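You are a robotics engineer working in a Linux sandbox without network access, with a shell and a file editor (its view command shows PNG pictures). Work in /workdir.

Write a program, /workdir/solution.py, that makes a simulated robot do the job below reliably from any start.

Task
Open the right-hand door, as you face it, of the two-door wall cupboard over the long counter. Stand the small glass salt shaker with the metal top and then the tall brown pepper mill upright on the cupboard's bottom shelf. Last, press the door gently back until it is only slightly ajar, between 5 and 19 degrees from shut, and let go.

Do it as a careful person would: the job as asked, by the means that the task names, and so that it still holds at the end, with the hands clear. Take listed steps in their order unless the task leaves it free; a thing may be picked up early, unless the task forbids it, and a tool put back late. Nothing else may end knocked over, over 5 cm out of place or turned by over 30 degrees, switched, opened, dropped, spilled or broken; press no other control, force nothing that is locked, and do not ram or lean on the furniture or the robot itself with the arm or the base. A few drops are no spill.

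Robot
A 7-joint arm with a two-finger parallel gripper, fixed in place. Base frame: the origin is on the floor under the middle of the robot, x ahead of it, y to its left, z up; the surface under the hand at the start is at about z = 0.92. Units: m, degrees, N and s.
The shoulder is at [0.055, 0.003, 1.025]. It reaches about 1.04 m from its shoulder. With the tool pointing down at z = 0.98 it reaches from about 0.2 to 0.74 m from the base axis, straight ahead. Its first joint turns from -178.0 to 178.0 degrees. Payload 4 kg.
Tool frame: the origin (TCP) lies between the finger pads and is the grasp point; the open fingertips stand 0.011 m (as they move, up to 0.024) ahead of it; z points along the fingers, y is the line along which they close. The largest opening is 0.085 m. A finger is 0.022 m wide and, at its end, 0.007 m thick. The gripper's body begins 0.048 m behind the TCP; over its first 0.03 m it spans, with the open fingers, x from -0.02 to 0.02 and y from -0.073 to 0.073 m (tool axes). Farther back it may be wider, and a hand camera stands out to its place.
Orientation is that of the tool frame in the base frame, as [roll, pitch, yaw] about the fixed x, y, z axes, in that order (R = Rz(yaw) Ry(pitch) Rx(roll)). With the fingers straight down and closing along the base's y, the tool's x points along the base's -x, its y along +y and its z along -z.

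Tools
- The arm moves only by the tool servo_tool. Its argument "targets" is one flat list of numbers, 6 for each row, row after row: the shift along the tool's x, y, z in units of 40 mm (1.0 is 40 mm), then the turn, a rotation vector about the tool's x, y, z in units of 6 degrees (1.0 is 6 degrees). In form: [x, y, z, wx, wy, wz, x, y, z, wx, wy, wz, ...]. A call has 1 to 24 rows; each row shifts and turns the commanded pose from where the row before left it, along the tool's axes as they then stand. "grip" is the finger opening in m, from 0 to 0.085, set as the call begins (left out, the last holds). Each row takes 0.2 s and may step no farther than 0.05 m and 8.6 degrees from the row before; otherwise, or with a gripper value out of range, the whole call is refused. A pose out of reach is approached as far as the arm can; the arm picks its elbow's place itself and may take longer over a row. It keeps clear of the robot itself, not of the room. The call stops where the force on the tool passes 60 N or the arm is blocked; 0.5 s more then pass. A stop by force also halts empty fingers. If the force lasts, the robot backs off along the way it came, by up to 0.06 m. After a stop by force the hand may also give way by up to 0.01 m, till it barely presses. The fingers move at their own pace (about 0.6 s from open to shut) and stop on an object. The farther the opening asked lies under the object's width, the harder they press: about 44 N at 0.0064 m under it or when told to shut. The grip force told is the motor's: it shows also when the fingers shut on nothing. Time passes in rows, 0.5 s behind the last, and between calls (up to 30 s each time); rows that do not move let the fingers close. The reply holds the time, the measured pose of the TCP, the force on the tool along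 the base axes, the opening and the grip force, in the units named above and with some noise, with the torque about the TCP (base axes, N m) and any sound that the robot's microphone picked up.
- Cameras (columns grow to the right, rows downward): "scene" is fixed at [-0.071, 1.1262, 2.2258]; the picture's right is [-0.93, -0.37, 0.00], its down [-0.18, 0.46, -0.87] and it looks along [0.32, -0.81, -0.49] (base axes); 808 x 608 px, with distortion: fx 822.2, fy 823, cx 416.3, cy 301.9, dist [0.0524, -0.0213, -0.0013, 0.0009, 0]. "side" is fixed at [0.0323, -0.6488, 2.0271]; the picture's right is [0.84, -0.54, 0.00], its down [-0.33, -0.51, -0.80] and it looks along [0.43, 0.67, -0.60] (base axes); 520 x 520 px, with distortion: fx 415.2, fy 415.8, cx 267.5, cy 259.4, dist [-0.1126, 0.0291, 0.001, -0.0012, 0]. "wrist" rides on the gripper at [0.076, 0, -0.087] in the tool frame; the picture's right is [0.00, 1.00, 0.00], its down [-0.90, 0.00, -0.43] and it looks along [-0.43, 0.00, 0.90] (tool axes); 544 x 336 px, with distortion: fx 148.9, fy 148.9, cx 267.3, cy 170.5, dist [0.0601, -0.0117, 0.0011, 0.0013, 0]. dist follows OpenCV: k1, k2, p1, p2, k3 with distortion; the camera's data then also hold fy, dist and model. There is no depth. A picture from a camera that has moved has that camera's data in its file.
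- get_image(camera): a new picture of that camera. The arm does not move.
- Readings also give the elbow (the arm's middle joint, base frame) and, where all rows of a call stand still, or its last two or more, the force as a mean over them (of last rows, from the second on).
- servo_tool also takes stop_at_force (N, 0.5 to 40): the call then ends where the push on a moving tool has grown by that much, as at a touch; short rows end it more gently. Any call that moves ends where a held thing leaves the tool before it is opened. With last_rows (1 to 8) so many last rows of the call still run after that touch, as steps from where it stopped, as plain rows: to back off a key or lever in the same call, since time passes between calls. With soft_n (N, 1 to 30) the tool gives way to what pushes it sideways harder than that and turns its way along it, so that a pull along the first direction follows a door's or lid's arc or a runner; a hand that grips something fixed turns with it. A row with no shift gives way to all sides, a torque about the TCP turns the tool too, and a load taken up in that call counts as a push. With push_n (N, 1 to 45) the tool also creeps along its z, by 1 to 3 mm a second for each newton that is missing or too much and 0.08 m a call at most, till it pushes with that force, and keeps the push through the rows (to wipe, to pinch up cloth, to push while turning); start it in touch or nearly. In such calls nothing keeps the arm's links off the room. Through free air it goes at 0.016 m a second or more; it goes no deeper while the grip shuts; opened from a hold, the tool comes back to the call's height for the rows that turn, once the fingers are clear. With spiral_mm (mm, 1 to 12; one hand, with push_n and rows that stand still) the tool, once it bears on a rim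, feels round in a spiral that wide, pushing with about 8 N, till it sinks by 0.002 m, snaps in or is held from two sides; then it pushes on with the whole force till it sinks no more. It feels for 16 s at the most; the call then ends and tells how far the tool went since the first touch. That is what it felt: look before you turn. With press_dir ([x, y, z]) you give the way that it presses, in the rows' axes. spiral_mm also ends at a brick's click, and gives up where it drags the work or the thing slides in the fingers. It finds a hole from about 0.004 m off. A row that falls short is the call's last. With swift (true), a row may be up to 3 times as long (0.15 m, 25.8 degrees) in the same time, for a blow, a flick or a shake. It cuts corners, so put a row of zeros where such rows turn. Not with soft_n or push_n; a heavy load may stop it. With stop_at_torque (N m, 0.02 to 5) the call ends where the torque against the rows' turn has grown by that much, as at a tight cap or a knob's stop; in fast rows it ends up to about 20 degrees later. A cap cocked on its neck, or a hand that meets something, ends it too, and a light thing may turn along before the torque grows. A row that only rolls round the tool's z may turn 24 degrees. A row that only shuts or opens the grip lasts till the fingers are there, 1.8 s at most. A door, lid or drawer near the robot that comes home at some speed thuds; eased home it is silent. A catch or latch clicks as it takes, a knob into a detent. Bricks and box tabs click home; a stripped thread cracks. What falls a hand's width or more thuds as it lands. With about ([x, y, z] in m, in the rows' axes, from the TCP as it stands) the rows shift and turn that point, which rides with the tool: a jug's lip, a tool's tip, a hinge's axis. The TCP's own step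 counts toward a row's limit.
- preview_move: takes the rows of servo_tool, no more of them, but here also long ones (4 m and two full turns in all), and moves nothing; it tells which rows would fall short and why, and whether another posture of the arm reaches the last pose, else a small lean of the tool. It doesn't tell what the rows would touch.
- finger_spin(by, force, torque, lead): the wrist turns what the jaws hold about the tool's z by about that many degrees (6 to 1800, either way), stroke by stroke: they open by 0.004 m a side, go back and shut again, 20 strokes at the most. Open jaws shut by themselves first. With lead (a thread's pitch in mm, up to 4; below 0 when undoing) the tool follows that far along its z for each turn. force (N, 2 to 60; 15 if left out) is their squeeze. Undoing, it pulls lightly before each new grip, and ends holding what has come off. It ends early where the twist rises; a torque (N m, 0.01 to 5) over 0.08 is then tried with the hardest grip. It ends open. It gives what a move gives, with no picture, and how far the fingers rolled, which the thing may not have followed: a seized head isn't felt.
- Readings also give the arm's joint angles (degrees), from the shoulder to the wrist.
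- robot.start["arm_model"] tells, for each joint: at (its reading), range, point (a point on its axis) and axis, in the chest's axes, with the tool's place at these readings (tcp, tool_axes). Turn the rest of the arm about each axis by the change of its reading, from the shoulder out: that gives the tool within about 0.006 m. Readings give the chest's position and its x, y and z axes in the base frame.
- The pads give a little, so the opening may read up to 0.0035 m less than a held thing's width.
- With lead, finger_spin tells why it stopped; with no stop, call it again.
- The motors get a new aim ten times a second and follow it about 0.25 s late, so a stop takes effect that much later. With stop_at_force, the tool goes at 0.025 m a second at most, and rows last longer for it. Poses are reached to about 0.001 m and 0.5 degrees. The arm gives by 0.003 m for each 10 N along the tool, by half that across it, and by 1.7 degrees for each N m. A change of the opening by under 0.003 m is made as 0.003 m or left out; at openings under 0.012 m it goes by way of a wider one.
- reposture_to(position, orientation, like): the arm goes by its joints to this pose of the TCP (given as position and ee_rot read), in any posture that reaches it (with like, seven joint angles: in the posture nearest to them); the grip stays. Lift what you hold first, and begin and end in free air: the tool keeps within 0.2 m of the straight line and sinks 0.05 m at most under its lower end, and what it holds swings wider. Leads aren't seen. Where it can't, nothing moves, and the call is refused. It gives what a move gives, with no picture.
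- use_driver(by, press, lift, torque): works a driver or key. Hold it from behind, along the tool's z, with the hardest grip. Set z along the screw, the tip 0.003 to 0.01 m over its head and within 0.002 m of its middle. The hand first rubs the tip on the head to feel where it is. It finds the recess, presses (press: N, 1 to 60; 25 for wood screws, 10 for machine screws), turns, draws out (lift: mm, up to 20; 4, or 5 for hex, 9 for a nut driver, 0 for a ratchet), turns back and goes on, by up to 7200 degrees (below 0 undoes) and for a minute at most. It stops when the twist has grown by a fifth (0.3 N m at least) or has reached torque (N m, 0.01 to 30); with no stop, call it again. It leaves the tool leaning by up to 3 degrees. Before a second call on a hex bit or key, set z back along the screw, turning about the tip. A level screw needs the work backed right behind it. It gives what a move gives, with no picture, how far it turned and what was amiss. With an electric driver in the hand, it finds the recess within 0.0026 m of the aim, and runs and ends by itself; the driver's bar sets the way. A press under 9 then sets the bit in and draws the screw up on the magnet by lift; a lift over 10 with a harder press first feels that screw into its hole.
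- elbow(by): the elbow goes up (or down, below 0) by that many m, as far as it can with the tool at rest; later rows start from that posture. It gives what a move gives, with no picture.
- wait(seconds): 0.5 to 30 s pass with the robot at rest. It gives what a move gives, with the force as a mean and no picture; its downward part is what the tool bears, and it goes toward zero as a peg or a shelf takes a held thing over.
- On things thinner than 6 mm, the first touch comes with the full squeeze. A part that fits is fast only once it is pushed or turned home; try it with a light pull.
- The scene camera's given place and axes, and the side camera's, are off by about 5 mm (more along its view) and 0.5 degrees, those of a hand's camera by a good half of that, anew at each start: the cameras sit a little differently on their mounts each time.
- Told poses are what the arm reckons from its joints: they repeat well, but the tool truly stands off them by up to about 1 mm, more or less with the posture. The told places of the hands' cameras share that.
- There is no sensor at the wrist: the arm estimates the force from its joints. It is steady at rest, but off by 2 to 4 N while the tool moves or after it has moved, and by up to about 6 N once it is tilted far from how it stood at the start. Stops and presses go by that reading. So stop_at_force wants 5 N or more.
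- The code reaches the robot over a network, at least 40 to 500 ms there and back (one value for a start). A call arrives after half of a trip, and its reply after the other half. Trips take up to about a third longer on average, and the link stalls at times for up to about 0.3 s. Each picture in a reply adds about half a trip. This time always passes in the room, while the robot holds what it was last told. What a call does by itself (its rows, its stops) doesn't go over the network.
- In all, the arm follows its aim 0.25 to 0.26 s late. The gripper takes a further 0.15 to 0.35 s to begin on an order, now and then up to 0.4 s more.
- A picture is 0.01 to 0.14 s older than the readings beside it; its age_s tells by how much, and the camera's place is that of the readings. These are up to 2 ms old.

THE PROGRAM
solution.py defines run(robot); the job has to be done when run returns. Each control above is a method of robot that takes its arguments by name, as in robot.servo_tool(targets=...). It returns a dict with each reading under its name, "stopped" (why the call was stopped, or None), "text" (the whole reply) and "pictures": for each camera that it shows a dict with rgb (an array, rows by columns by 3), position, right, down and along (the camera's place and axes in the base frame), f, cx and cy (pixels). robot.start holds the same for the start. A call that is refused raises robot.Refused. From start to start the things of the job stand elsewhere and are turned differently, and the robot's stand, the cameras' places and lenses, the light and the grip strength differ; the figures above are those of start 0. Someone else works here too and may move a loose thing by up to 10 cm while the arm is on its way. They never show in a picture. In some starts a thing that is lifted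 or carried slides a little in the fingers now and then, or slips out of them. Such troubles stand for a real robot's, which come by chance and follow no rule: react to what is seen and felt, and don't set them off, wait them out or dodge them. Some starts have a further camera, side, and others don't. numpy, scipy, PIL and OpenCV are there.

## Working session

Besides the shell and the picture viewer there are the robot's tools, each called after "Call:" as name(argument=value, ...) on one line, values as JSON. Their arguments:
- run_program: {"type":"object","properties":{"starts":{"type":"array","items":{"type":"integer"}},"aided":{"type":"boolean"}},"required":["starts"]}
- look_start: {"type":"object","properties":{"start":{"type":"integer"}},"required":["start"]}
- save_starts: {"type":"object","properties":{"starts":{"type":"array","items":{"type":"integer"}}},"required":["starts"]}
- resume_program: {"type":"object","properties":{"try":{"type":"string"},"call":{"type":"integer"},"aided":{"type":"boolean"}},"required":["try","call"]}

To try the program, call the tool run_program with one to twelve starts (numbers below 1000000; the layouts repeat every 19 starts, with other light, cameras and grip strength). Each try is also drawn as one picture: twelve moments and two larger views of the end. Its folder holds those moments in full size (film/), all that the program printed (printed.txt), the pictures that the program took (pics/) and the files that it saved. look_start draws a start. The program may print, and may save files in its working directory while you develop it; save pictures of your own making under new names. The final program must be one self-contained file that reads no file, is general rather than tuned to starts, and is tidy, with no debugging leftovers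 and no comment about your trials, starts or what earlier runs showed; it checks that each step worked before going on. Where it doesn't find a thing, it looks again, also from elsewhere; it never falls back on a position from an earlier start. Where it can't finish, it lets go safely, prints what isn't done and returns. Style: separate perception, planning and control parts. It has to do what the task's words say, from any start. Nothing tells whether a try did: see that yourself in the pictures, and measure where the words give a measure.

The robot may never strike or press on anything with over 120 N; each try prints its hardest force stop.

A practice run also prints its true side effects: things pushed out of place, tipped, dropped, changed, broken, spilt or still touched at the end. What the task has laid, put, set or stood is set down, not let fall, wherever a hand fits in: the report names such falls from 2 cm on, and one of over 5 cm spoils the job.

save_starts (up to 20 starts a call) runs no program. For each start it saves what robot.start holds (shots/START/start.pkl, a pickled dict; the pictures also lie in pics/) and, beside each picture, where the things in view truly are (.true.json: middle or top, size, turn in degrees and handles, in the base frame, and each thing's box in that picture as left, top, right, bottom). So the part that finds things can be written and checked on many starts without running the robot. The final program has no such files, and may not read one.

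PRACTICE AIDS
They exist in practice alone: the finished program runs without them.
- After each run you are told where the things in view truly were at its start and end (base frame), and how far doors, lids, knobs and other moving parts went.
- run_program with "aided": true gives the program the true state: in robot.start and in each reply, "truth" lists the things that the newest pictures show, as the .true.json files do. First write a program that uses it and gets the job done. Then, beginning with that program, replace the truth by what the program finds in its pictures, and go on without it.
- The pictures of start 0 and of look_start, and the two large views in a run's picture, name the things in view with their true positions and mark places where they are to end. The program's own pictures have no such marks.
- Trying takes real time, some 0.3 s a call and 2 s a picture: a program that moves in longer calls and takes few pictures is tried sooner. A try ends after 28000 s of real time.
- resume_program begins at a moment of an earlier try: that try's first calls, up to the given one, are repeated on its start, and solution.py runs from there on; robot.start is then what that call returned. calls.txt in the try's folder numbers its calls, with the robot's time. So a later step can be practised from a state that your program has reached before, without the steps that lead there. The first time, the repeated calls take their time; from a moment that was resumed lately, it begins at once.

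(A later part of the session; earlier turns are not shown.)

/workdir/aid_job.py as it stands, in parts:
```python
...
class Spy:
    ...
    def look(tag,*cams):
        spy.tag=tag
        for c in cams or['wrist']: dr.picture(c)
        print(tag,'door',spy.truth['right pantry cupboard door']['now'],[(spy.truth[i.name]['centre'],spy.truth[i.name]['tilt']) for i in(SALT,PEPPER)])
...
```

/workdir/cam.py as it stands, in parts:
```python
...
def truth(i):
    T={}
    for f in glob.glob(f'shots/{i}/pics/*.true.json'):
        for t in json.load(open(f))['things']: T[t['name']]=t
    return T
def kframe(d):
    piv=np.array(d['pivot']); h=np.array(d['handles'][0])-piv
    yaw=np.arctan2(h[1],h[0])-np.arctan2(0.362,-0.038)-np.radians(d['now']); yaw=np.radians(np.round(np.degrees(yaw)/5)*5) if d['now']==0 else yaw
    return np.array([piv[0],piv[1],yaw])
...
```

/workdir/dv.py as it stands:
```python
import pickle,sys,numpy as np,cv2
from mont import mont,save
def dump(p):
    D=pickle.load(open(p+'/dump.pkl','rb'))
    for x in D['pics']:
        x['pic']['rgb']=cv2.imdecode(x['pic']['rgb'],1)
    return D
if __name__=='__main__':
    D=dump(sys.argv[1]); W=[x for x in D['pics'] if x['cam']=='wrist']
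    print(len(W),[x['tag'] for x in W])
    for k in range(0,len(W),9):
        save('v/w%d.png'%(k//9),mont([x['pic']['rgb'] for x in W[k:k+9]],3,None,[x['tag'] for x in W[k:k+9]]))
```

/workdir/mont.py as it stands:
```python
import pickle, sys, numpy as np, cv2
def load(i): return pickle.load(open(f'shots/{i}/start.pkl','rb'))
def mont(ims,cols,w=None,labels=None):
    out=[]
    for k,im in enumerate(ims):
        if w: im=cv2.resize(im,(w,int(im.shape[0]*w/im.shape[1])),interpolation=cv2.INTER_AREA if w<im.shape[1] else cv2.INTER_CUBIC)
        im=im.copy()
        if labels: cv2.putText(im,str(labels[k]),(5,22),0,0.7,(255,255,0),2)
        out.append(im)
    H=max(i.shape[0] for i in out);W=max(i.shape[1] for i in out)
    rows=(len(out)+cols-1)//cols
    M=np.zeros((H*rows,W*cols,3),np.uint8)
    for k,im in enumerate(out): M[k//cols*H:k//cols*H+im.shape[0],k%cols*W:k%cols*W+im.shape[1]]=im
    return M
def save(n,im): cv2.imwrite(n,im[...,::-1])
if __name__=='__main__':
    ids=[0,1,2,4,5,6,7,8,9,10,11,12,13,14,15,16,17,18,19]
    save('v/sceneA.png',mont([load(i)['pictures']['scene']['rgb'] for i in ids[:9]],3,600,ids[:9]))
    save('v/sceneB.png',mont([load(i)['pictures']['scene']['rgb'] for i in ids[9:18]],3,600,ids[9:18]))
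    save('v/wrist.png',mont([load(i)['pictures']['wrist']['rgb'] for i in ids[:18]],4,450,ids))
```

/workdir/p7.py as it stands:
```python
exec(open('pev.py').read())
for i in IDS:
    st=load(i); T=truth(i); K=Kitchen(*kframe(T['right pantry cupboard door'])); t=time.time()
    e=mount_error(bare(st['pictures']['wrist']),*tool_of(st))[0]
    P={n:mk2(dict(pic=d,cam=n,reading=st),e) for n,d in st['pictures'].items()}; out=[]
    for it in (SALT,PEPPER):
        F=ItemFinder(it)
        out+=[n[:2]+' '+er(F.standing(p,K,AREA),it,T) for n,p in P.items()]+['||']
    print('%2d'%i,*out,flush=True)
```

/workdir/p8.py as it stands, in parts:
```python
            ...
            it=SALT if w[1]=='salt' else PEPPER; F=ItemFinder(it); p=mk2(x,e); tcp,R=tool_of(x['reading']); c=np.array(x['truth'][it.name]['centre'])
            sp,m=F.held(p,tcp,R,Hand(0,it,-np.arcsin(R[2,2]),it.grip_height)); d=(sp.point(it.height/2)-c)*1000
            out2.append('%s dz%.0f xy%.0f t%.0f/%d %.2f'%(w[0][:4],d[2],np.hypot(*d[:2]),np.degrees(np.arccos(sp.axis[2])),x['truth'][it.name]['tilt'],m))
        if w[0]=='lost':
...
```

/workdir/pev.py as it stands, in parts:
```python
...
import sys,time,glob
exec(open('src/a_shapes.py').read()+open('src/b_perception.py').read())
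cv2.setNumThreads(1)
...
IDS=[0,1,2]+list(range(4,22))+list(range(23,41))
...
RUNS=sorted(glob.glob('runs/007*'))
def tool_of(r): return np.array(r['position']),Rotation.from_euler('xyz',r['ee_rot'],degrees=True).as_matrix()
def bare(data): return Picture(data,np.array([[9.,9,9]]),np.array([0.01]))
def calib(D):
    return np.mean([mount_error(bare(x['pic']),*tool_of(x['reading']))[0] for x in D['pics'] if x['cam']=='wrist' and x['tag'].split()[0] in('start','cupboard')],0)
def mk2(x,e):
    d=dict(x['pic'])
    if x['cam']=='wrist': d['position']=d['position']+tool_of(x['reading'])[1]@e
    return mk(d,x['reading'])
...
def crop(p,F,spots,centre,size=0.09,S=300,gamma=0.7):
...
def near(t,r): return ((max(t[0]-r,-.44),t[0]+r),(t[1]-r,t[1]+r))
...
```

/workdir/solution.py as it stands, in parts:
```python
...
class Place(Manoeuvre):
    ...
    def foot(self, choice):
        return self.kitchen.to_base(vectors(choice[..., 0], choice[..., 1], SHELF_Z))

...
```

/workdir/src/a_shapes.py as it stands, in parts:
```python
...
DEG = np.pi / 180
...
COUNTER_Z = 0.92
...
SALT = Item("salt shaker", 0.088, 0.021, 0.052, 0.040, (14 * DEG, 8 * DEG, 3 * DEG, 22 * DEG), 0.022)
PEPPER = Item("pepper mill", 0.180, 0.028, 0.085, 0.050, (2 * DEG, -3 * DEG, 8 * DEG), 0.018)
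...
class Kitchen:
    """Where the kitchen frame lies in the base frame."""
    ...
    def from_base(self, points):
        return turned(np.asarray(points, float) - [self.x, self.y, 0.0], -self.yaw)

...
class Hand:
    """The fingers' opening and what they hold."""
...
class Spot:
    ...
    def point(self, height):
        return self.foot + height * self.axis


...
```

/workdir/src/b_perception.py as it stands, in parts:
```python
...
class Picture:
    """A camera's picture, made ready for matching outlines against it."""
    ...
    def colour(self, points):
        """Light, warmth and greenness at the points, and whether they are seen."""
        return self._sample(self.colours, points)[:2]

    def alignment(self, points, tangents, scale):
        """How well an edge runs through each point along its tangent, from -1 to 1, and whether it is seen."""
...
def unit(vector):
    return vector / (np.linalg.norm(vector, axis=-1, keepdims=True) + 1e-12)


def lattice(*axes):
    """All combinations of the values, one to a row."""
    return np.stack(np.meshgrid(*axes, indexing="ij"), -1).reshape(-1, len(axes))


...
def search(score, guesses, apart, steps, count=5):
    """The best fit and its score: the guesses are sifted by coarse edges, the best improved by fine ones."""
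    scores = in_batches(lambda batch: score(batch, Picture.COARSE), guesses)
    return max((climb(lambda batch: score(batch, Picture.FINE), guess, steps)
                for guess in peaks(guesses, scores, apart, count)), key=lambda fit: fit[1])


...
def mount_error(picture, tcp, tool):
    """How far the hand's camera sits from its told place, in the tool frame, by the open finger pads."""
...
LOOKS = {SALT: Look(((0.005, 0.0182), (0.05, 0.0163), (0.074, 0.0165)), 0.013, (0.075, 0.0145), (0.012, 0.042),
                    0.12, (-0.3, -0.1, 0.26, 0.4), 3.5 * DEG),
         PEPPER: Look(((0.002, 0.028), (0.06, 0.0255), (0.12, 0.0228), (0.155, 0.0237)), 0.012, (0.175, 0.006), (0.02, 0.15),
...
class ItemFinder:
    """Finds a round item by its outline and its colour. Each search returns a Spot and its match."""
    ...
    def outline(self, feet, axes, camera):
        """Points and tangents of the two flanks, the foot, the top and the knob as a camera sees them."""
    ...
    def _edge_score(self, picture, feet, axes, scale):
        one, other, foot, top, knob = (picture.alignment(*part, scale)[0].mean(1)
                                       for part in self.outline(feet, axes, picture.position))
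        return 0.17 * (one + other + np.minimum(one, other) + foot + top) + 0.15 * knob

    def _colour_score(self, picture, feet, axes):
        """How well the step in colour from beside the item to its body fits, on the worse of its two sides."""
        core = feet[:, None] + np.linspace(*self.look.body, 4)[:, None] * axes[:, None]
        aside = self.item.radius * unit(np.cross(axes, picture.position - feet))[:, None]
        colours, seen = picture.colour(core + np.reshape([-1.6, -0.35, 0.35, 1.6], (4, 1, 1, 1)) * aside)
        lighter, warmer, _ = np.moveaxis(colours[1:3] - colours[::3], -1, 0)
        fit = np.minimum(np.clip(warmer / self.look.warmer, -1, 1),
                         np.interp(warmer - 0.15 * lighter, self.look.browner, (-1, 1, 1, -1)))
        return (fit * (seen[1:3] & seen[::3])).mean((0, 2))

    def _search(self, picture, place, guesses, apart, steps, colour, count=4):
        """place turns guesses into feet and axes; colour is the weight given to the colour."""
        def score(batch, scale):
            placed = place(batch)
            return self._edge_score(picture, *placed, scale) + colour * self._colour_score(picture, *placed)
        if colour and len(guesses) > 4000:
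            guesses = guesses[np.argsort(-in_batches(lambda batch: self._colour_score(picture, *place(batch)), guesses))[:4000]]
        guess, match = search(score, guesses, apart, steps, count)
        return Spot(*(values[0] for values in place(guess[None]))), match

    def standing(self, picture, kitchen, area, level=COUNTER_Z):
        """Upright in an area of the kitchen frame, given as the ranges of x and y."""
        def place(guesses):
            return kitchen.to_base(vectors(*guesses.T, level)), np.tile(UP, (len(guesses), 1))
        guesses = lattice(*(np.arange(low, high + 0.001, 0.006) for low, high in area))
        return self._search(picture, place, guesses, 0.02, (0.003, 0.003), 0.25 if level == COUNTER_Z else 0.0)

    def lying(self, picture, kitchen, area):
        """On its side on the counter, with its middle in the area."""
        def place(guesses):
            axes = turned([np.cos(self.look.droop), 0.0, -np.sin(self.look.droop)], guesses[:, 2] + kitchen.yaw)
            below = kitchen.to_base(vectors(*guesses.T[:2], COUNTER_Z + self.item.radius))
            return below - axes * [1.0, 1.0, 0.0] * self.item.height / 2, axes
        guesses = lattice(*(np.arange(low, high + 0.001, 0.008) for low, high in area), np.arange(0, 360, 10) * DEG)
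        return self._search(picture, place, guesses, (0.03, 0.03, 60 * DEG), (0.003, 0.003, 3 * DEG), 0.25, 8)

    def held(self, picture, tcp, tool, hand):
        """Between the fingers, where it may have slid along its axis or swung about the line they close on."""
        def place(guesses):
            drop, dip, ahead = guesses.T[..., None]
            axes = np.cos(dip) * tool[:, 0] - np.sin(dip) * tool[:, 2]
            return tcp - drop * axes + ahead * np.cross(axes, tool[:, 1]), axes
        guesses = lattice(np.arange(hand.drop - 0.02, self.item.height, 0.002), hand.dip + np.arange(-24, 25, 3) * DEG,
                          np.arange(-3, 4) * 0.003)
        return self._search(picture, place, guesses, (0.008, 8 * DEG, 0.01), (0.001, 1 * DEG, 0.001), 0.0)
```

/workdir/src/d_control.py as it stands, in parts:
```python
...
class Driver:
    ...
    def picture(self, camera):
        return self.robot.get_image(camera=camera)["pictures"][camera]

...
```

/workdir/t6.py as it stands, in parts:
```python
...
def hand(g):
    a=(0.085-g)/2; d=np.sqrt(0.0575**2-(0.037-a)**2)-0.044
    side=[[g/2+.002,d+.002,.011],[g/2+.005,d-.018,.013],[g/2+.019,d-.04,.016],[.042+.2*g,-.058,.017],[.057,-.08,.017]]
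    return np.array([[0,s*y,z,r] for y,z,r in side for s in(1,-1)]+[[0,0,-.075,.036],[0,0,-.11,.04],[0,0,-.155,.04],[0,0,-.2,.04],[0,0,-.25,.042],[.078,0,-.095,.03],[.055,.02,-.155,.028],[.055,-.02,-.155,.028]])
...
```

View /workdir/v/a.png

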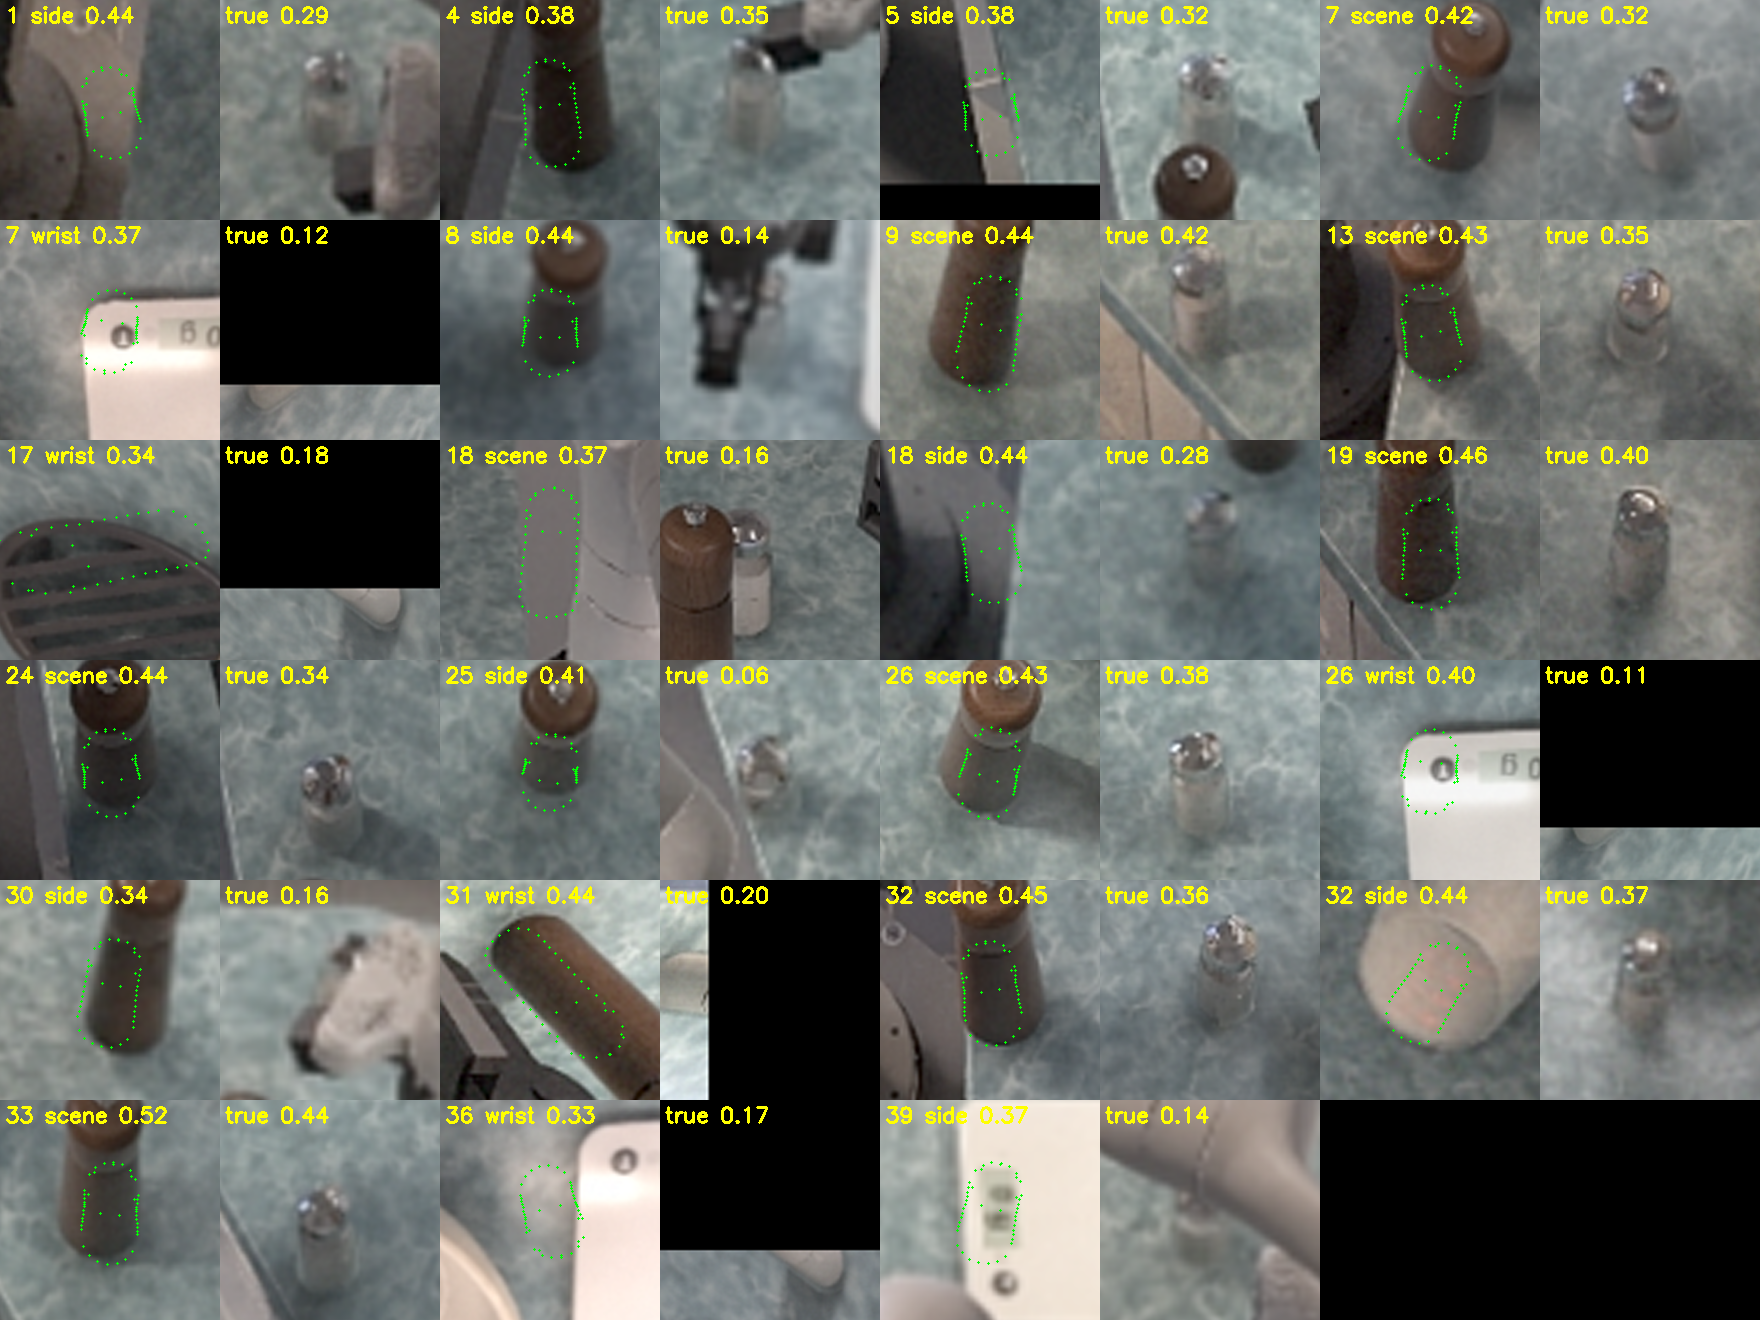

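View /workdir/v/b.png

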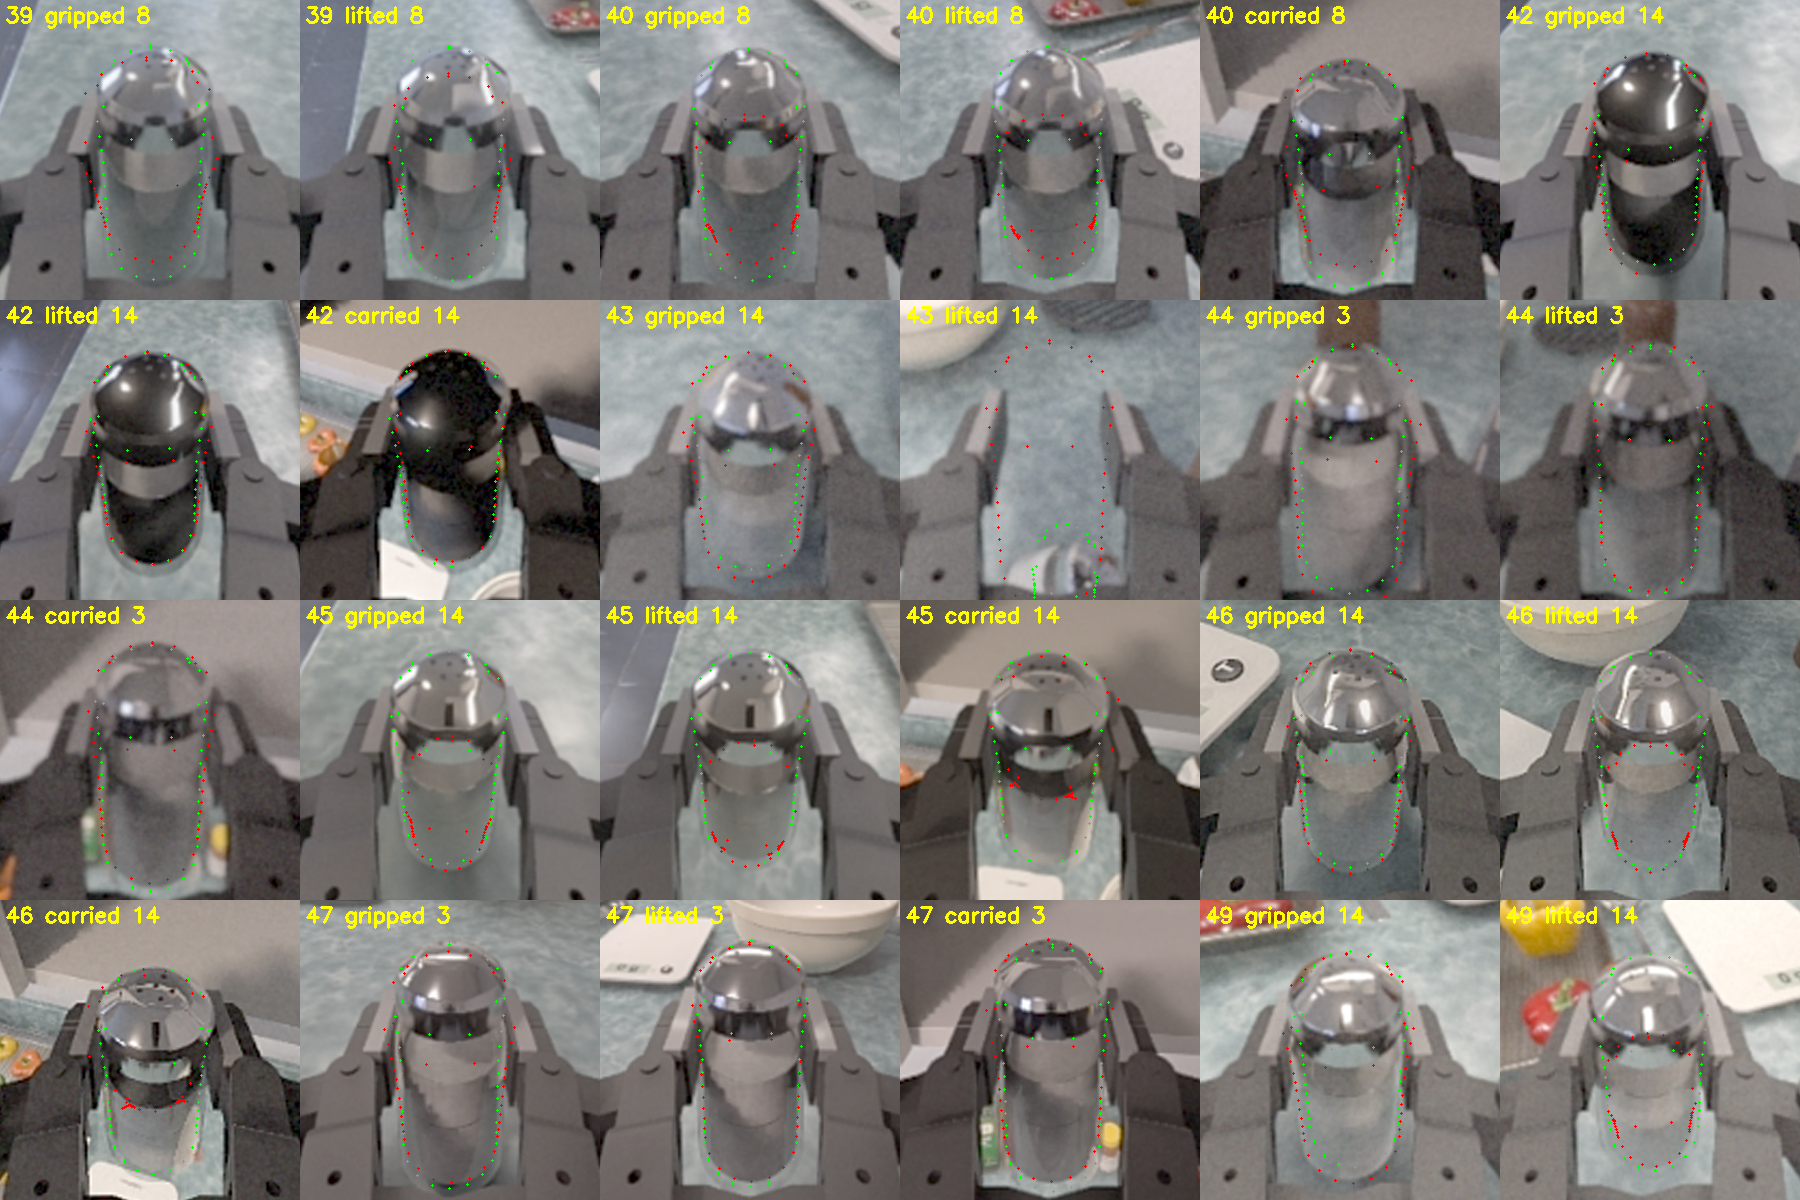

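```bash
cd /workdir && cat > p10.py <<'E'
exec(open('pev.py').read())
import pickle
rows=[]
def feats(F,p,sp):
    feet,axes=sp.foot[None],sp.axis[None]; L=F.look; r=F.item.radius
    ed=[p.alignment(*q,Picture.FINE) for q in F.outline(feet,axes,p.position)]
    ec=[p.alignment(*q,Picture.COARSE)[0].mean() for q in F.outline(feet,axes,p.position)]
    view=unit(sp.point(F.item.height/2)-p.position); aside=unit(np.cross(sp.axis,-view)); up=np.cross(aside,view); up*=np.sign(up@sp.axis)
    core=sp.foot+np.linspace(*L.body,4)[:,None]*sp.axis
    col=lambda X:(lambda c,s:(c.sum(0)/max(s.sum(),1)))(*p.colour(X))
    body=(col(core+.35*r*aside)+col(core-.35*r*aside))/2; a,b=col(core+1.6*r*aside),col(core-1.6*r*aside)
    k=np.arange(20)+.5; rr=np.sqrt(k/20)*.8*L.knob[1]; disc=sp.point(L.knob[0])+rr[:,None]*(np.cos(k*2.4)[:,None]*aside+np.sin(k*2.4)[:,None]*up)
    c,s=p.colour(disc); ang=np.linspace(-70,70,5)[:,None]*DEG
    top=col(sp.point(F.heights[-1,0])+1.5*r*(np.cos(ang)*up+np.sin(ang)*aside)); bot=col(sp.foot+1.5*r*(-np.cos(ang)*up+np.sin(ang)*aside))
    return dict(e=np.array([q[0].mean() for q in ed]),ec=np.array(ec),vis=min(min(q[1].mean() for q in ed),s.mean()),body=body,a=a,b=b,cap=c.mean(0),std=c[s].std(0) if s.sum()>3 else np.zeros(3),top=top,bot=bot)
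def collect(p,K,T,name,cam):
    for it in (SALT,PEPPER):
        if T[it.name]['centre'][2]>1.03 or T[it.name]['tilt']>5: continue
        F=ItemFinder(it); t=K.from_base(T[it.name]['centre']); r=.006 if cam=='wrist' else .028
        fits=[(F.standing(p,K,near(t,r)),1)]
        for y0 in np.arange(-.45,.8,.21):
            for f in (F.standing(p,K,((-.44,-.08),(y0,y0+.21))),)+((F.lying(p,K,((-.44,-.08),(y0,y0+.21))),) if cam=='wrist' and np.random.rand()<.3 else ()):
                c=np.array(T[it.name]['centre']); v=unit(c-p.position); d=f[0].point(it.height/2)-c
                if np.linalg.norm(d-(d@v)*v)>0.5*it.height+.01: fits.append((f,0))
        for f,y in fits: rows.append(dict(name=name,cam=cam,item=it.name,y=y,score=f[1],up=f[0].upright,im=crop(p,F,[],f[0].point(it.height/2),it.height*.7,100,1.0),**feats(F,p,f[0])))
if sys.argv[1]=='0':
  for i in IDS[:30]:
    st=load(i); T=truth(i); K=Kitchen(*kframe(T['right pantry cupboard door']))
    e=mount_error(bare(st['pictures']['wrist']),*tool_of(st))[0]
    for n,d in st['pictures'].items(): collect(mk2(dict(pic=d,cam=n,reading=st),e),K,T,str(i),n)
else:
  for r in RUNS:
    D=dump(r); K=Kitchen(*kframe(D['pics'][0]['truth']['right pantry cupboard door'])); e=calib(D)
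    for x in D['pics']:
        if x['cam']=='wrist' and x['tag'].split()[0] in('survey','pick_far','pick_near'): collect(mk2(x,e),K,x['truth'],r[-2:]+x['tag'][:8],'wrist')
pickle.dump(rows,open('rows%s.pkl'%sys.argv[1],'wb'))
E
time (python3 p10.py 0 & python3 p10.py 1; wait); cat > p11.py <<'E'
exec(open('pev.py').read())
import pickle
R=pickle.load(open('rows0.pkl','rb'))+pickle.load(open('rows1.pkl','rb'))
np.set_printoptions(precision=2)
for it in (SALT,PEPPER):
    for y in (1,0):
        S=[r for r in R if r['item']==it.name and r['y']==y and (r['vis']>.9 if y else r['score']>0.25)]
        print(it.name,y,len(S)); g=lambda k:np.array([r[k] for r in S]); P=lambda v:np.percentile(v,[3,25,50,75,97],0).T
        side=(g('a')+g('b'))/2
        print(' score',P(g('score')),'\n std',P(g('std'))[0],'\n cap-side',*P(g('cap')-side),'\n body-side',*P(g('body')-side),'\n |a-b|',*P(abs(g('a')-g('b'))),'\n top-side',*P(g('top')-side),'\n bot-side',*P(g('bot')-side),'\n side',*P(side))
E
python3 p11.py
```

```text
salt shaker 1 100
 score [0.3  0.45 0.53 0.59 0.64] 
 std [0.09 0.17 0.2  0.24 0.3 ] 
 cap-side [-0.65 -0.33 -0.24 -0.09  0.31] [0.04 0.09 0.11 0.14 0.19] [-0.07 -0.06 -0.05 -0.04 -0.02] 
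 body-side [-0.49 -0.2   0.03  0.28  0.65] [0.07 0.11 0.14 0.16 0.2 ] [-0.07 -0.06 -0.04 -0.03 -0.01] 
 |a-b| [0.01 0.07 0.15 0.26 0.67] [0.   0.01 0.03 0.04 0.1 ] [0.   0.   0.01 0.02 0.07] 
 top-side [-0.45 -0.01  0.08  0.15  0.32] [-0.04 -0.02 -0.    0.01  0.13] [-0.03 -0.    0.    0.01  0.02] 
 bot-side [-0.37 -0.17 -0.06  0.09  0.36] [-0.04 -0.01 -0.    0.01  0.04] [-0.02 -0.    0.    0.01  0.02] 
 side [4.03 4.52 4.65 4.81 5.05] [-0.16 -0.1  -0.06 -0.03  0.02] [0.   0.03 0.04 0.05 0.07]
salt shaker 0 297
 score [0.25 0.27 0.3  0.35 0.44] 
 std [0.   0.04 0.07 0.14 0.29] 
 cap-side [-3.62 -0.37 -0.02  0.24  1.76] [-0.07  0.05  0.08  0.12  0.32] [-0.07 -0.04 -0.03 -0.01  0.04] 
 body-side [-0.69 -0.27 -0.01  0.21  2.39] [0.04 0.07 0.1  0.13 0.2 ] [-0.07 -0.04 -0.03 -0.02  0.02] 
 |a-b| [0.03 0.28 0.5  0.83 4.21] [0.01 0.05 0.09 0.17 0.44] [0.   0.02 0.04 0.06 0.11] 
 top-side [-4.06 -0.16  0.02  0.22  2.11] [-0.12  0.    0.04  0.09  0.24] [-0.06 -0.02 -0.01  0.    0.03] 
 bot-side [-1.15 -0.22 -0.02  0.17  2.02] [-0.19 -0.04 -0.    0.04  0.17] [-0.04 -0.01  0.    0.02  0.07] 
 side [2.27 4.03 4.31 4.69 5.17] [-0.13 -0.07 -0.01  0.05  0.31] [-0.06  0.    0.02  0.03  0.05]
pepper mill 1 90
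 score [0.52 0.64 0.68 0.71 0.73] 
 std [0.06 0.09 0.13 0.17 0.34] 
 cap-side [-0.59 -0.25 -0.1   0.1   0.34] [0.04 0.11 0.14 0.18 0.26] [-0.09 -0.07 -0.06 -0.05 -0.03] 
 body-side [-1.48 -0.98 -0.71 -0.51 -0.31] [0.27 0.37 0.45 0.5  0.56] [-0.12 -0.1  -0.09 -0.08 -0.05] 
 |a-b| [0.01 0.1  0.21 0.38 0.68] [0.01 0.02 0.04 0.08 0.18] [0.   0.   0.01 0.02 0.09] 
 top-side [-0.51 -0.11  0.1   0.25  0.6 ] [-0.08 -0.01  0.01  0.07  0.18] [-0.09 -0.03 -0.01  0.    0.03] 
 bot-side [-0.42 -0.2  -0.02  0.18  0.45] [-0.09 -0.04 -0.01  0.01  0.04] [-0.02 -0.    0.01  0.02  0.04] 
 side [3.98 4.21 4.4  4.64 4.98] [-0.15 -0.09 -0.05 -0.01  0.05] [-0.    0.02  0.03  0.04  0.07]
pepper mill 0 29
 score [0.25 0.27 0.28 0.29 0.39] 
 std [0.01 0.06 0.07 0.18 0.47] 
 cap-side [-2.8  -0.95 -0.62 -0.31  0.2 ] [-0.33 -0.11  0.36  0.94  1.23] [-0.56 -0.43 -0.04  0.03  0.17] 
 body-side [-0.81 -0.54 -0.39 -0.27  0.  ] [0.08 0.41 0.48 0.6  0.66] [-0.33 -0.29 -0.21 -0.08  0.2 ] 
 |a-b| [0.03 0.16 0.37 0.69 1.19] [0.01 0.1  0.22 0.26 0.8 ] [0.01 0.03 0.05 0.09 0.23] 
 top-side [-1.43 -0.47 -0.23  0.04  0.44] [-0.33 -0.19 -0.1   0.25  0.85] [-0.34 -0.11 -0.    0.06  0.09] 
 bot-side [-0.51 -0.1   0.1   0.28  0.58] [-0.37 -0.23 -0.12  0.45  1.01] [-0.4  -0.04  0.02  0.07  0.19] 
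 side [3.92 4.22 4.37 4.62 4.71] [-0.03  0.11  0.18  0.23  0.36] [-0.1  -0.05 -0.02  0.01  0.05]
real	1m4.039s
user	1m48.127s
sys	0m1.355s
```

```bash
cd /workdir && python3 - <<'E'
s=open('src/b_perception.py').read()
i=s.index('    def _colour_score'); j=s.index('    def _search')
s=s[:i]+'''    def _colour_score(self, picture, feet, axes):
        """How well the item's colour stands out from the counter on all four sides, and its metal glints."""
        feet, axes, radius = feet[:, None], axes[:, None], self.item.radius
        view = unit(feet + self.item.height / 2 * axes - picture.position)
        aside = unit(np.cross(view, axes))
        along, across = np.cross(aside, view), np.linspace(-0.4, 0.4, 4)[:, None] * radius * aside
        body = feet + np.linspace(*self.look.body, 4)[:, None] * axes
        top = feet + self.heights[-1] * axes + across
        inside, seen_inside = picture.colour(np.stack([body + 0.35 * radius * aside, body - 0.35 * radius * aside, body, top]))
        beside, seen_beside = picture.colour(np.stack([body + 1.6 * radius * aside, body - 1.6 * radius * aside,
                                                       feet + across - 1.5 * radius * along, top + 1.5 * radius * along]))
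        lighter, warmer, _ = np.moveaxis(inside - beside, -1, 0)
        fit = np.minimum(np.clip(warmer / self.look.warmer, -1, 1),
                         np.interp(warmer - 0.15 * lighter, self.look.browner, (-1, 1, 1, -1)))
        sides = (fit * (seen_inside & seen_beside)).mean(2)
        order = np.arange(0.5, 16)[:, None]
        spiral = 0.8 * np.sqrt(order / 16) * (np.cos(2.4 * order) * aside + np.sin(2.4 * order) * along)
        knob, seen = picture.colour(feet + self.look.knob[0] * axes + self.look.knob[1] * spiral)
        glint = np.clip((knob[..., 0].std(1) - 0.06) / 0.12, 0, 1) * seen.all(1)
        return 0.5 * sides.mean(0) + 0.15 * sides.min(0) + 0.35 * glint * np.clip(2 * sides.mean(0), 0, 1)

'''+s[j:]
s=s.replace('0.25 if level == COUNTER_Z else 0.0','0.4 if level == COUNTER_Z else 0.0').replace('3 * DEG), 0.25, 8)','3 * DEG), 0.4, 8)').replace('0.12, (-0.3, -0.1, 0.26, 0.4)','0.1, (-0.3, -0.1, 0.26, 0.4)')
i=s.index('    def held(')
s=s[:i]+'''    def held(self, picture, tcp, tool, hand):
        """How far the foot of the item between the fingers hangs below the TCP, and the match."""
        axis = np.cos(hand.dip) * tool[:, 0] - np.sin(hand.dip) * tool[:, 2]

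        def score(guesses, scale):
            feet = tcp - guesses[:, :1] * axis + guesses[:, 1:] * np.cross(axis, tool[:, 1])
            return (self._edge_score(picture, feet, np.tile(axis, (len(feet), 1)), scale)
                    - 0.04 * (guesses[:, 1] / 0.005) ** 2)
        guesses = lattice(np.arange(hand.drop - 0.006, self.item.height - 0.008, 0.001), np.arange(-2, 3) * 0.002)
        guess, match = search(score, guesses, (0.005, 0.01), (0.0005, 0.001))
        return guess[0], match
'''
open('src/b_perception.py','w').write(s)
s=open('p8.py').read()
s=s.replace("sp,m=F.held(p,tcp,R,Hand(0,it,-np.arcsin(R[2,2]),it.grip_height)); d=(sp.point(it.height/2)-c)*1000","dr,m=F.held(p,tcp,R,Hand(0,it,-np.arcsin(R[2,2]),it.grip_height)); d=(tcp[2]-c[2]+it.height/2)*1000")
s=s.replace("out2.append('%s dz%.0f xy%.0f t%.0f/%d %.2f'%(w[0][:4],d[2],np.hypot(*d[:2]),np.degrees(np.arccos(sp.axis[2])),x['truth'][it.name]['tilt'],m))","out2.append('%s %.0f/%.0f %.2f'%(w[0][:4],dr*1000,d,m))")
open('p8.py','w').write(s)
E
(python3 p7.py > o1.txt 2>&1 & python3 p8.py > o2.txt 2>&1; wait); cat o1.txt o2.txt
```

```text
 0 sc  20.1 0.77 wr   2.4 0.67 si   9.3 0.62 || sc  24.8 0.50 wr   2.3 0.86 si   8.9 0.78 ||
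 1 sc  17.0 0.77 wr   1.5 0.65 si   9.0 0.43 || sc  23.9 0.84 wr   0.5 0.45 si  16.3 0.26 ||
 2 sc  27.6 0.78 wr   7.7 0.60 si  11.3 0.54 || sc  31.8 0.47 wr   1.7 0.52 si   9.3 0.71 ||
 4 sc   9.9 0.79 wr   0.9 0.68 si  19.5 0.47 || sc   8.1 0.79 wr 505.6 0.19 si  13.5 0.77 ||
 5 sc   8.2 0.48 wr   1.4 0.59 si  86.0 0.30 || sc   6.2 0.77 wr   0.8 0.31 si   6.3 0.87 ||
 6 sc  23.7 0.74 wr 383.6 0.38 si  11.8 0.57 || sc  26.1 0.86 wr   1.1 0.72 si   9.3 0.82 ||
 7 sc   7.1 0.46 wr 262.4 0.45 si   1.0 0.53 || sc   5.2 0.74 wr   4.3 0.41 si 174.2 0.07 ||
 8 sc  20.3 0.76 wr   3.8 0.70 si 417.9 0.47 || sc  22.4 0.72 wr   1.2 0.53 si  12.3 0.80 ||
 9 sc  26.4 0.54 wr 323.4 0.33 si 276.7 0.26 || sc  25.0 0.84 wr 678.7 0.20 si   9.5 0.73 ||
10 sc   4.5 0.64 wr 501.7 0.42 si   4.9 0.73 || sc   6.7 0.82 wr   1.4 0.10 si   2.6 0.81 ||
11 sc  10.8 0.74 wr   2.4 0.67 si 123.9 0.41 || sc  11.0 0.76 wr   9.6 0.34 si   9.1 0.74 ||
12 sc   9.2 0.67 wr 265.9 0.27 si   3.5 0.72 || sc  10.0 0.75 wr   1.7 0.27 si   2.6 0.78 ||
13 sc  13.8 0.49 wr   0.6 0.50 si   3.7 0.72 || sc  15.6 0.48 wr   1.0 0.86 si   9.2 0.16 ||
14 sc  30.6 0.69 wr  10.2 0.58 si  11.8 0.63 || sc  34.8 0.58 wr   0.8 0.70 si   8.3 0.79 ||
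15 sc   1.6 0.79 wr 526.2 0.43 si  11.0 0.56 || sc   1.5 0.78 wr   3.6 0.19 si   8.7 0.85 ||
16 sc  20.5 0.76 wr  11.1 0.65 si  15.1 0.63 || sc  23.3 0.72 wr   0.6 0.13 si  12.8 0.79 ||
17 sc  13.4 0.48 wr 241.0 0.48 si   4.8 0.70 || sc   5.6 0.66 wr 794.4 0.11 si   2.9 0.48 ||
18 sc 241.8 0.49 wr   2.1 0.74 si 106.1 0.43 || sc  21.8 0.76 wr   3.2 0.54 si   7.6 0.78 ||
19 sc   9.9 0.57 wr   0.7 0.65 si  12.3 0.74 || sc   8.3 0.76 wr   1.2 0.86 si  12.1 0.48 ||
20 sc   4.5 0.74 wr   3.8 0.64 si  12.0 0.65 || sc   4.1 0.77 wr   3.2 0.49 si  12.9 0.72 ||
21 sc  15.5 0.81 wr   7.5 0.64 si   7.9 0.74 || sc  16.6 0.81 wr   1.4 0.52 si   2.8 0.76 ||
23 sc   4.1 0.78 wr   3.6 0.69 si   6.9 0.71 || sc   4.2 0.81 wr 504.1 0.21 si   6.9 0.80 ||
24 sc   9.2 0.47 wr   2.6 0.62 si   7.3 0.67 || sc  17.8 0.75 wr   1.6 0.28 si   7.1 0.44 ||
25 sc  19.2 0.73 wr 399.6 0.35 si 170.9 0.34 || sc  22.9 0.58 wr   1.2 0.69 si   7.4 0.73 ||
26 sc   7.6 0.51 wr 262.8 0.46 si  12.1 0.69 || sc  10.5 0.68 wr   0.4 0.39 si  14.7 0.41 ||
27 sc   2.4 0.74 wr   7.4 0.64 si   4.9 0.74 || sc   4.9 0.80 wr   2.2 0.52 si   5.7 0.32 ||
28 sc  15.4 0.58 wr 448.7 0.33 si  15.4 0.45 || sc  14.9 0.82 wr 667.1 0.13 si   9.2 0.73 ||
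29 sc   8.2 0.79 wr 499.6 0.40 si  16.8 0.68 || sc   6.0 0.76 wr   1.4 0.09 si  10.7 0.83 ||
30 sc   4.8 0.57 wr   4.3 0.64 si 288.8 0.37 || sc   3.8 0.83 wr  11.7 0.32 si   8.5 0.71 ||
31 sc   0.6 0.74 wr 389.3 0.42 si   3.1 0.72 || sc   1.8 0.80 wr   2.3 0.33 si  10.6 0.75 ||
32 sc  22.9 0.50 wr   3.8 0.43 si   9.1 0.55 || sc  18.0 0.61 wr   0.3 0.84 si   8.0 0.42 ||
33 sc  17.1 0.57 wr  10.9 0.59 si   5.9 0.72 || sc  14.8 0.81 wr   1.0 0.71 si  14.0 0.67 ||
34 sc  14.4 0.78 wr 495.5 0.44 si  10.7 0.69 || sc  12.1 0.85 wr   2.4 0.20 si  14.6 0.80 ||
35 sc   5.1 0.74 wr   1.6 0.71 si 208.7 0.32 || sc  10.6 0.78 wr   2.9 0.14 si   9.0 0.80 ||
36 sc   8.6 0.49 wr 239.3 0.46 si   0.4 0.74 || sc  10.3 0.75 wr 757.4 0.13 si   0.9 0.55 ||
37 sc 253.8 0.45 wr   1.3 0.71 si  13.2 0.47 || sc  25.3 0.84 wr   2.3 0.59 si   6.0 0.83 ||
38 sc   5.2 0.77 wr   1.1 0.70 si   2.9 0.66 || sc   4.2 0.70 wr   1.2 0.85 si   5.4 0.75 ||
39 sc   6.1 0.71 wr   1.9 0.62 si 356.6 0.34 || sc   6.2 0.84 wr   3.4 0.46 si 456.4 0.17 ||
40 sc  15.1 0.80 wr   0.6 0.58 si  16.5 0.57 || sc  11.2 0.74 wr   5.2 0.57 si  14.1 0.81 ||
39 vey   0.5 0.56/0.49 | far   6.7 0.62/0.54 | ear   6.9 0.60/0.48
      grip 53/52 0.13 | lift 53/52 0.14 | LOST wrist 323.0 0.44 [ 0.917  0.394 -0.061] 176.0/0.27 | LOST scene  18.4 0.66 [-0.154 -0.986 -0.061] 176.0/0.50
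40 vey   1.8 0.61/0.56 | far   4.6 0.69/0.55 | ear   5.9 0.67/0.51 | shelf   4.0 0.28/0.06 | vey   1.9 0.79/0.56 | far   1.5 0.76/0.41 | ear   5.3 0.78/0.35
      grip 66/52 0.17 | lift 75/52 0.13 | carr 55/56 0.20 | over 51/56 0.18 | grip 89/85 0.16 | lift 132/129 0.14 | LOST wrist 197.7 0.19 [-0.426  0.904 -0.028] -162.0/0.17 | LOST scene 802.5 0.13 [ 0.872 -0.488 -0.028] -162.0/0.15
42 vey   4.1 0.65/0.66 | far   8.8 0.62/0.61 | ear   5.0 0.55/0.55 | shelf   2.7 0.23/0.05 | vey   2.2 0.83/0.63 | far   3.1 0.71/0.27 | ear   2.6 0.64/0.26 | shelf   6.3 0.47/0.10
      grip 49/52 0.27 | lift 52/52 0.33 | carr 52/51 0.33 | over 49/51 0.32 | grip 86/86 0.19 | lift 86/86 0.20 | carr 84/86 0.24 | over 84/85 0.23
43 vey  14.4 0.57/0.51 | far   1.8 0.76/0.64 | ear   1.8 0.74/0.61
      grip 49/53 0.17 | lift 48/164 0.10 | LOST wrist 352.3 0.44 [-0.995  0.076 -0.061] 128.0/0.30 | LOST scene  13.6 0.71 [-0.781 -0.621 -0.061] 128.0/0.42
44 vey   2.6 0.56/0.52 | far   2.3 0.52/0.58 | ear   1.4 0.54/0.59 | shelf   1.8 0.29/0.06 | vey   0.8 0.75/0.64 | far   5.3 0.75/0.48 | ear   4.6 0.76/0.34 | shelf   7.2 0.46/0.07
      grip 54/51 0.16 | lift 58/52 0.18 | carr 50/51 0.23 | over 51/51 0.18 | grip 86/86 0.12 | lift 85/85 0.17 | carr 85/86 0.17 | over 85/86 0.21
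45 vey   3.3 0.65/0.63 | far   0.6 0.66/0.55 | ear   8.5 0.67/0.53 | shelf   0.3 0.30/0.06 | vey   2.1 0.75/0.62 | far   4.0 0.79/0.46 | ear   2.4 0.81/0.48 | shelf   4.9 0.47/0.12
      grip 49/52 0.28 | lift 52/51 0.24 | carr 49/51 0.26 | over 52/50 0.25 | grip 85/86 0.20 | lift 86/85 0.21 | carr 86/86 0.26 | over 85/86 0.25
46 vey   1.6 0.60/0.58 | far   3.0 0.78/0.58 | ear   2.8 0.75/0.52 | shelf   1.2 0.27/0.07 | vey   2.2 0.82/0.43 | far   3.9 0.81/0.42 | ear   2.9 0.75/0.44 | shelf   3.9 0.46/0.06
      grip 48/52 0.27 | lift 50/52 0.16 | carr 55/57 0.24 | over 55/57 0.22 | grip 86/85 0.22 | lift 86/85 0.14 | carr 97/97 0.15 | over 97/97 0.15
47 vey   1.6 0.61/0.50 | far   1.1 0.75/0.62 | ear   0.5 0.69/0.63 | shelf   6.3 0.34/0.04 | vey   3.6 0.78/0.61 | far   2.1 0.73/0.48 | ear   5.0 0.82/0.40 | shelf   5.9 0.49/0.07
      grip 52/51 0.26 | lift 51/51 0.28 | carr 50/52 0.25 | over 48/52 0.24 | grip 84/86 0.23 | lift 84/85 0.20 | carr 85/87 0.20 | over 85/86 0.21
48 vey   4.8 0.55/0.54
      
49 vey   5.2 0.63/0.62 | far   2.6 0.71/0.56 | ear   2.2 0.72/0.51 | shelf   3.7 0.31/0.06 | vey   4.5 0.83/0.55 | far   4.4 0.77/0.47 | ear   4.7 0.75/0.42 | shelf   6.5 0.46/0.05
      grip 56/51 0.21 | lift 44/52 0.16 | carr 52/52 0.20 | over 49/52 0.21 | grip 86/85 0.18 | lift 85/85 0.18 | carr 93/90 0.14 | over 91/90 0.16
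50 vey   0.9 0.59/0.59
      
51 vey   2.6 0.60/0.55 | far   1.1 0.61/0.53 | ear   0.9 0.59/0.51 | shelf   3.1 0.31/0.13 | vey   5.2 0.82/0.62 | far   4.0 0.78/0.52 | ear   7.2 0.83/0.47 | shelf   4.0 0.47/0.12
      grip 58/52 0.23 | lift 52/51 0.26 | carr 52/52 0.21 | over 50/52 0.23 | grip 84/85 0.25 | lift 85/85 0.25 | carr 84/85 0.22 | over 84/84 0.21
```

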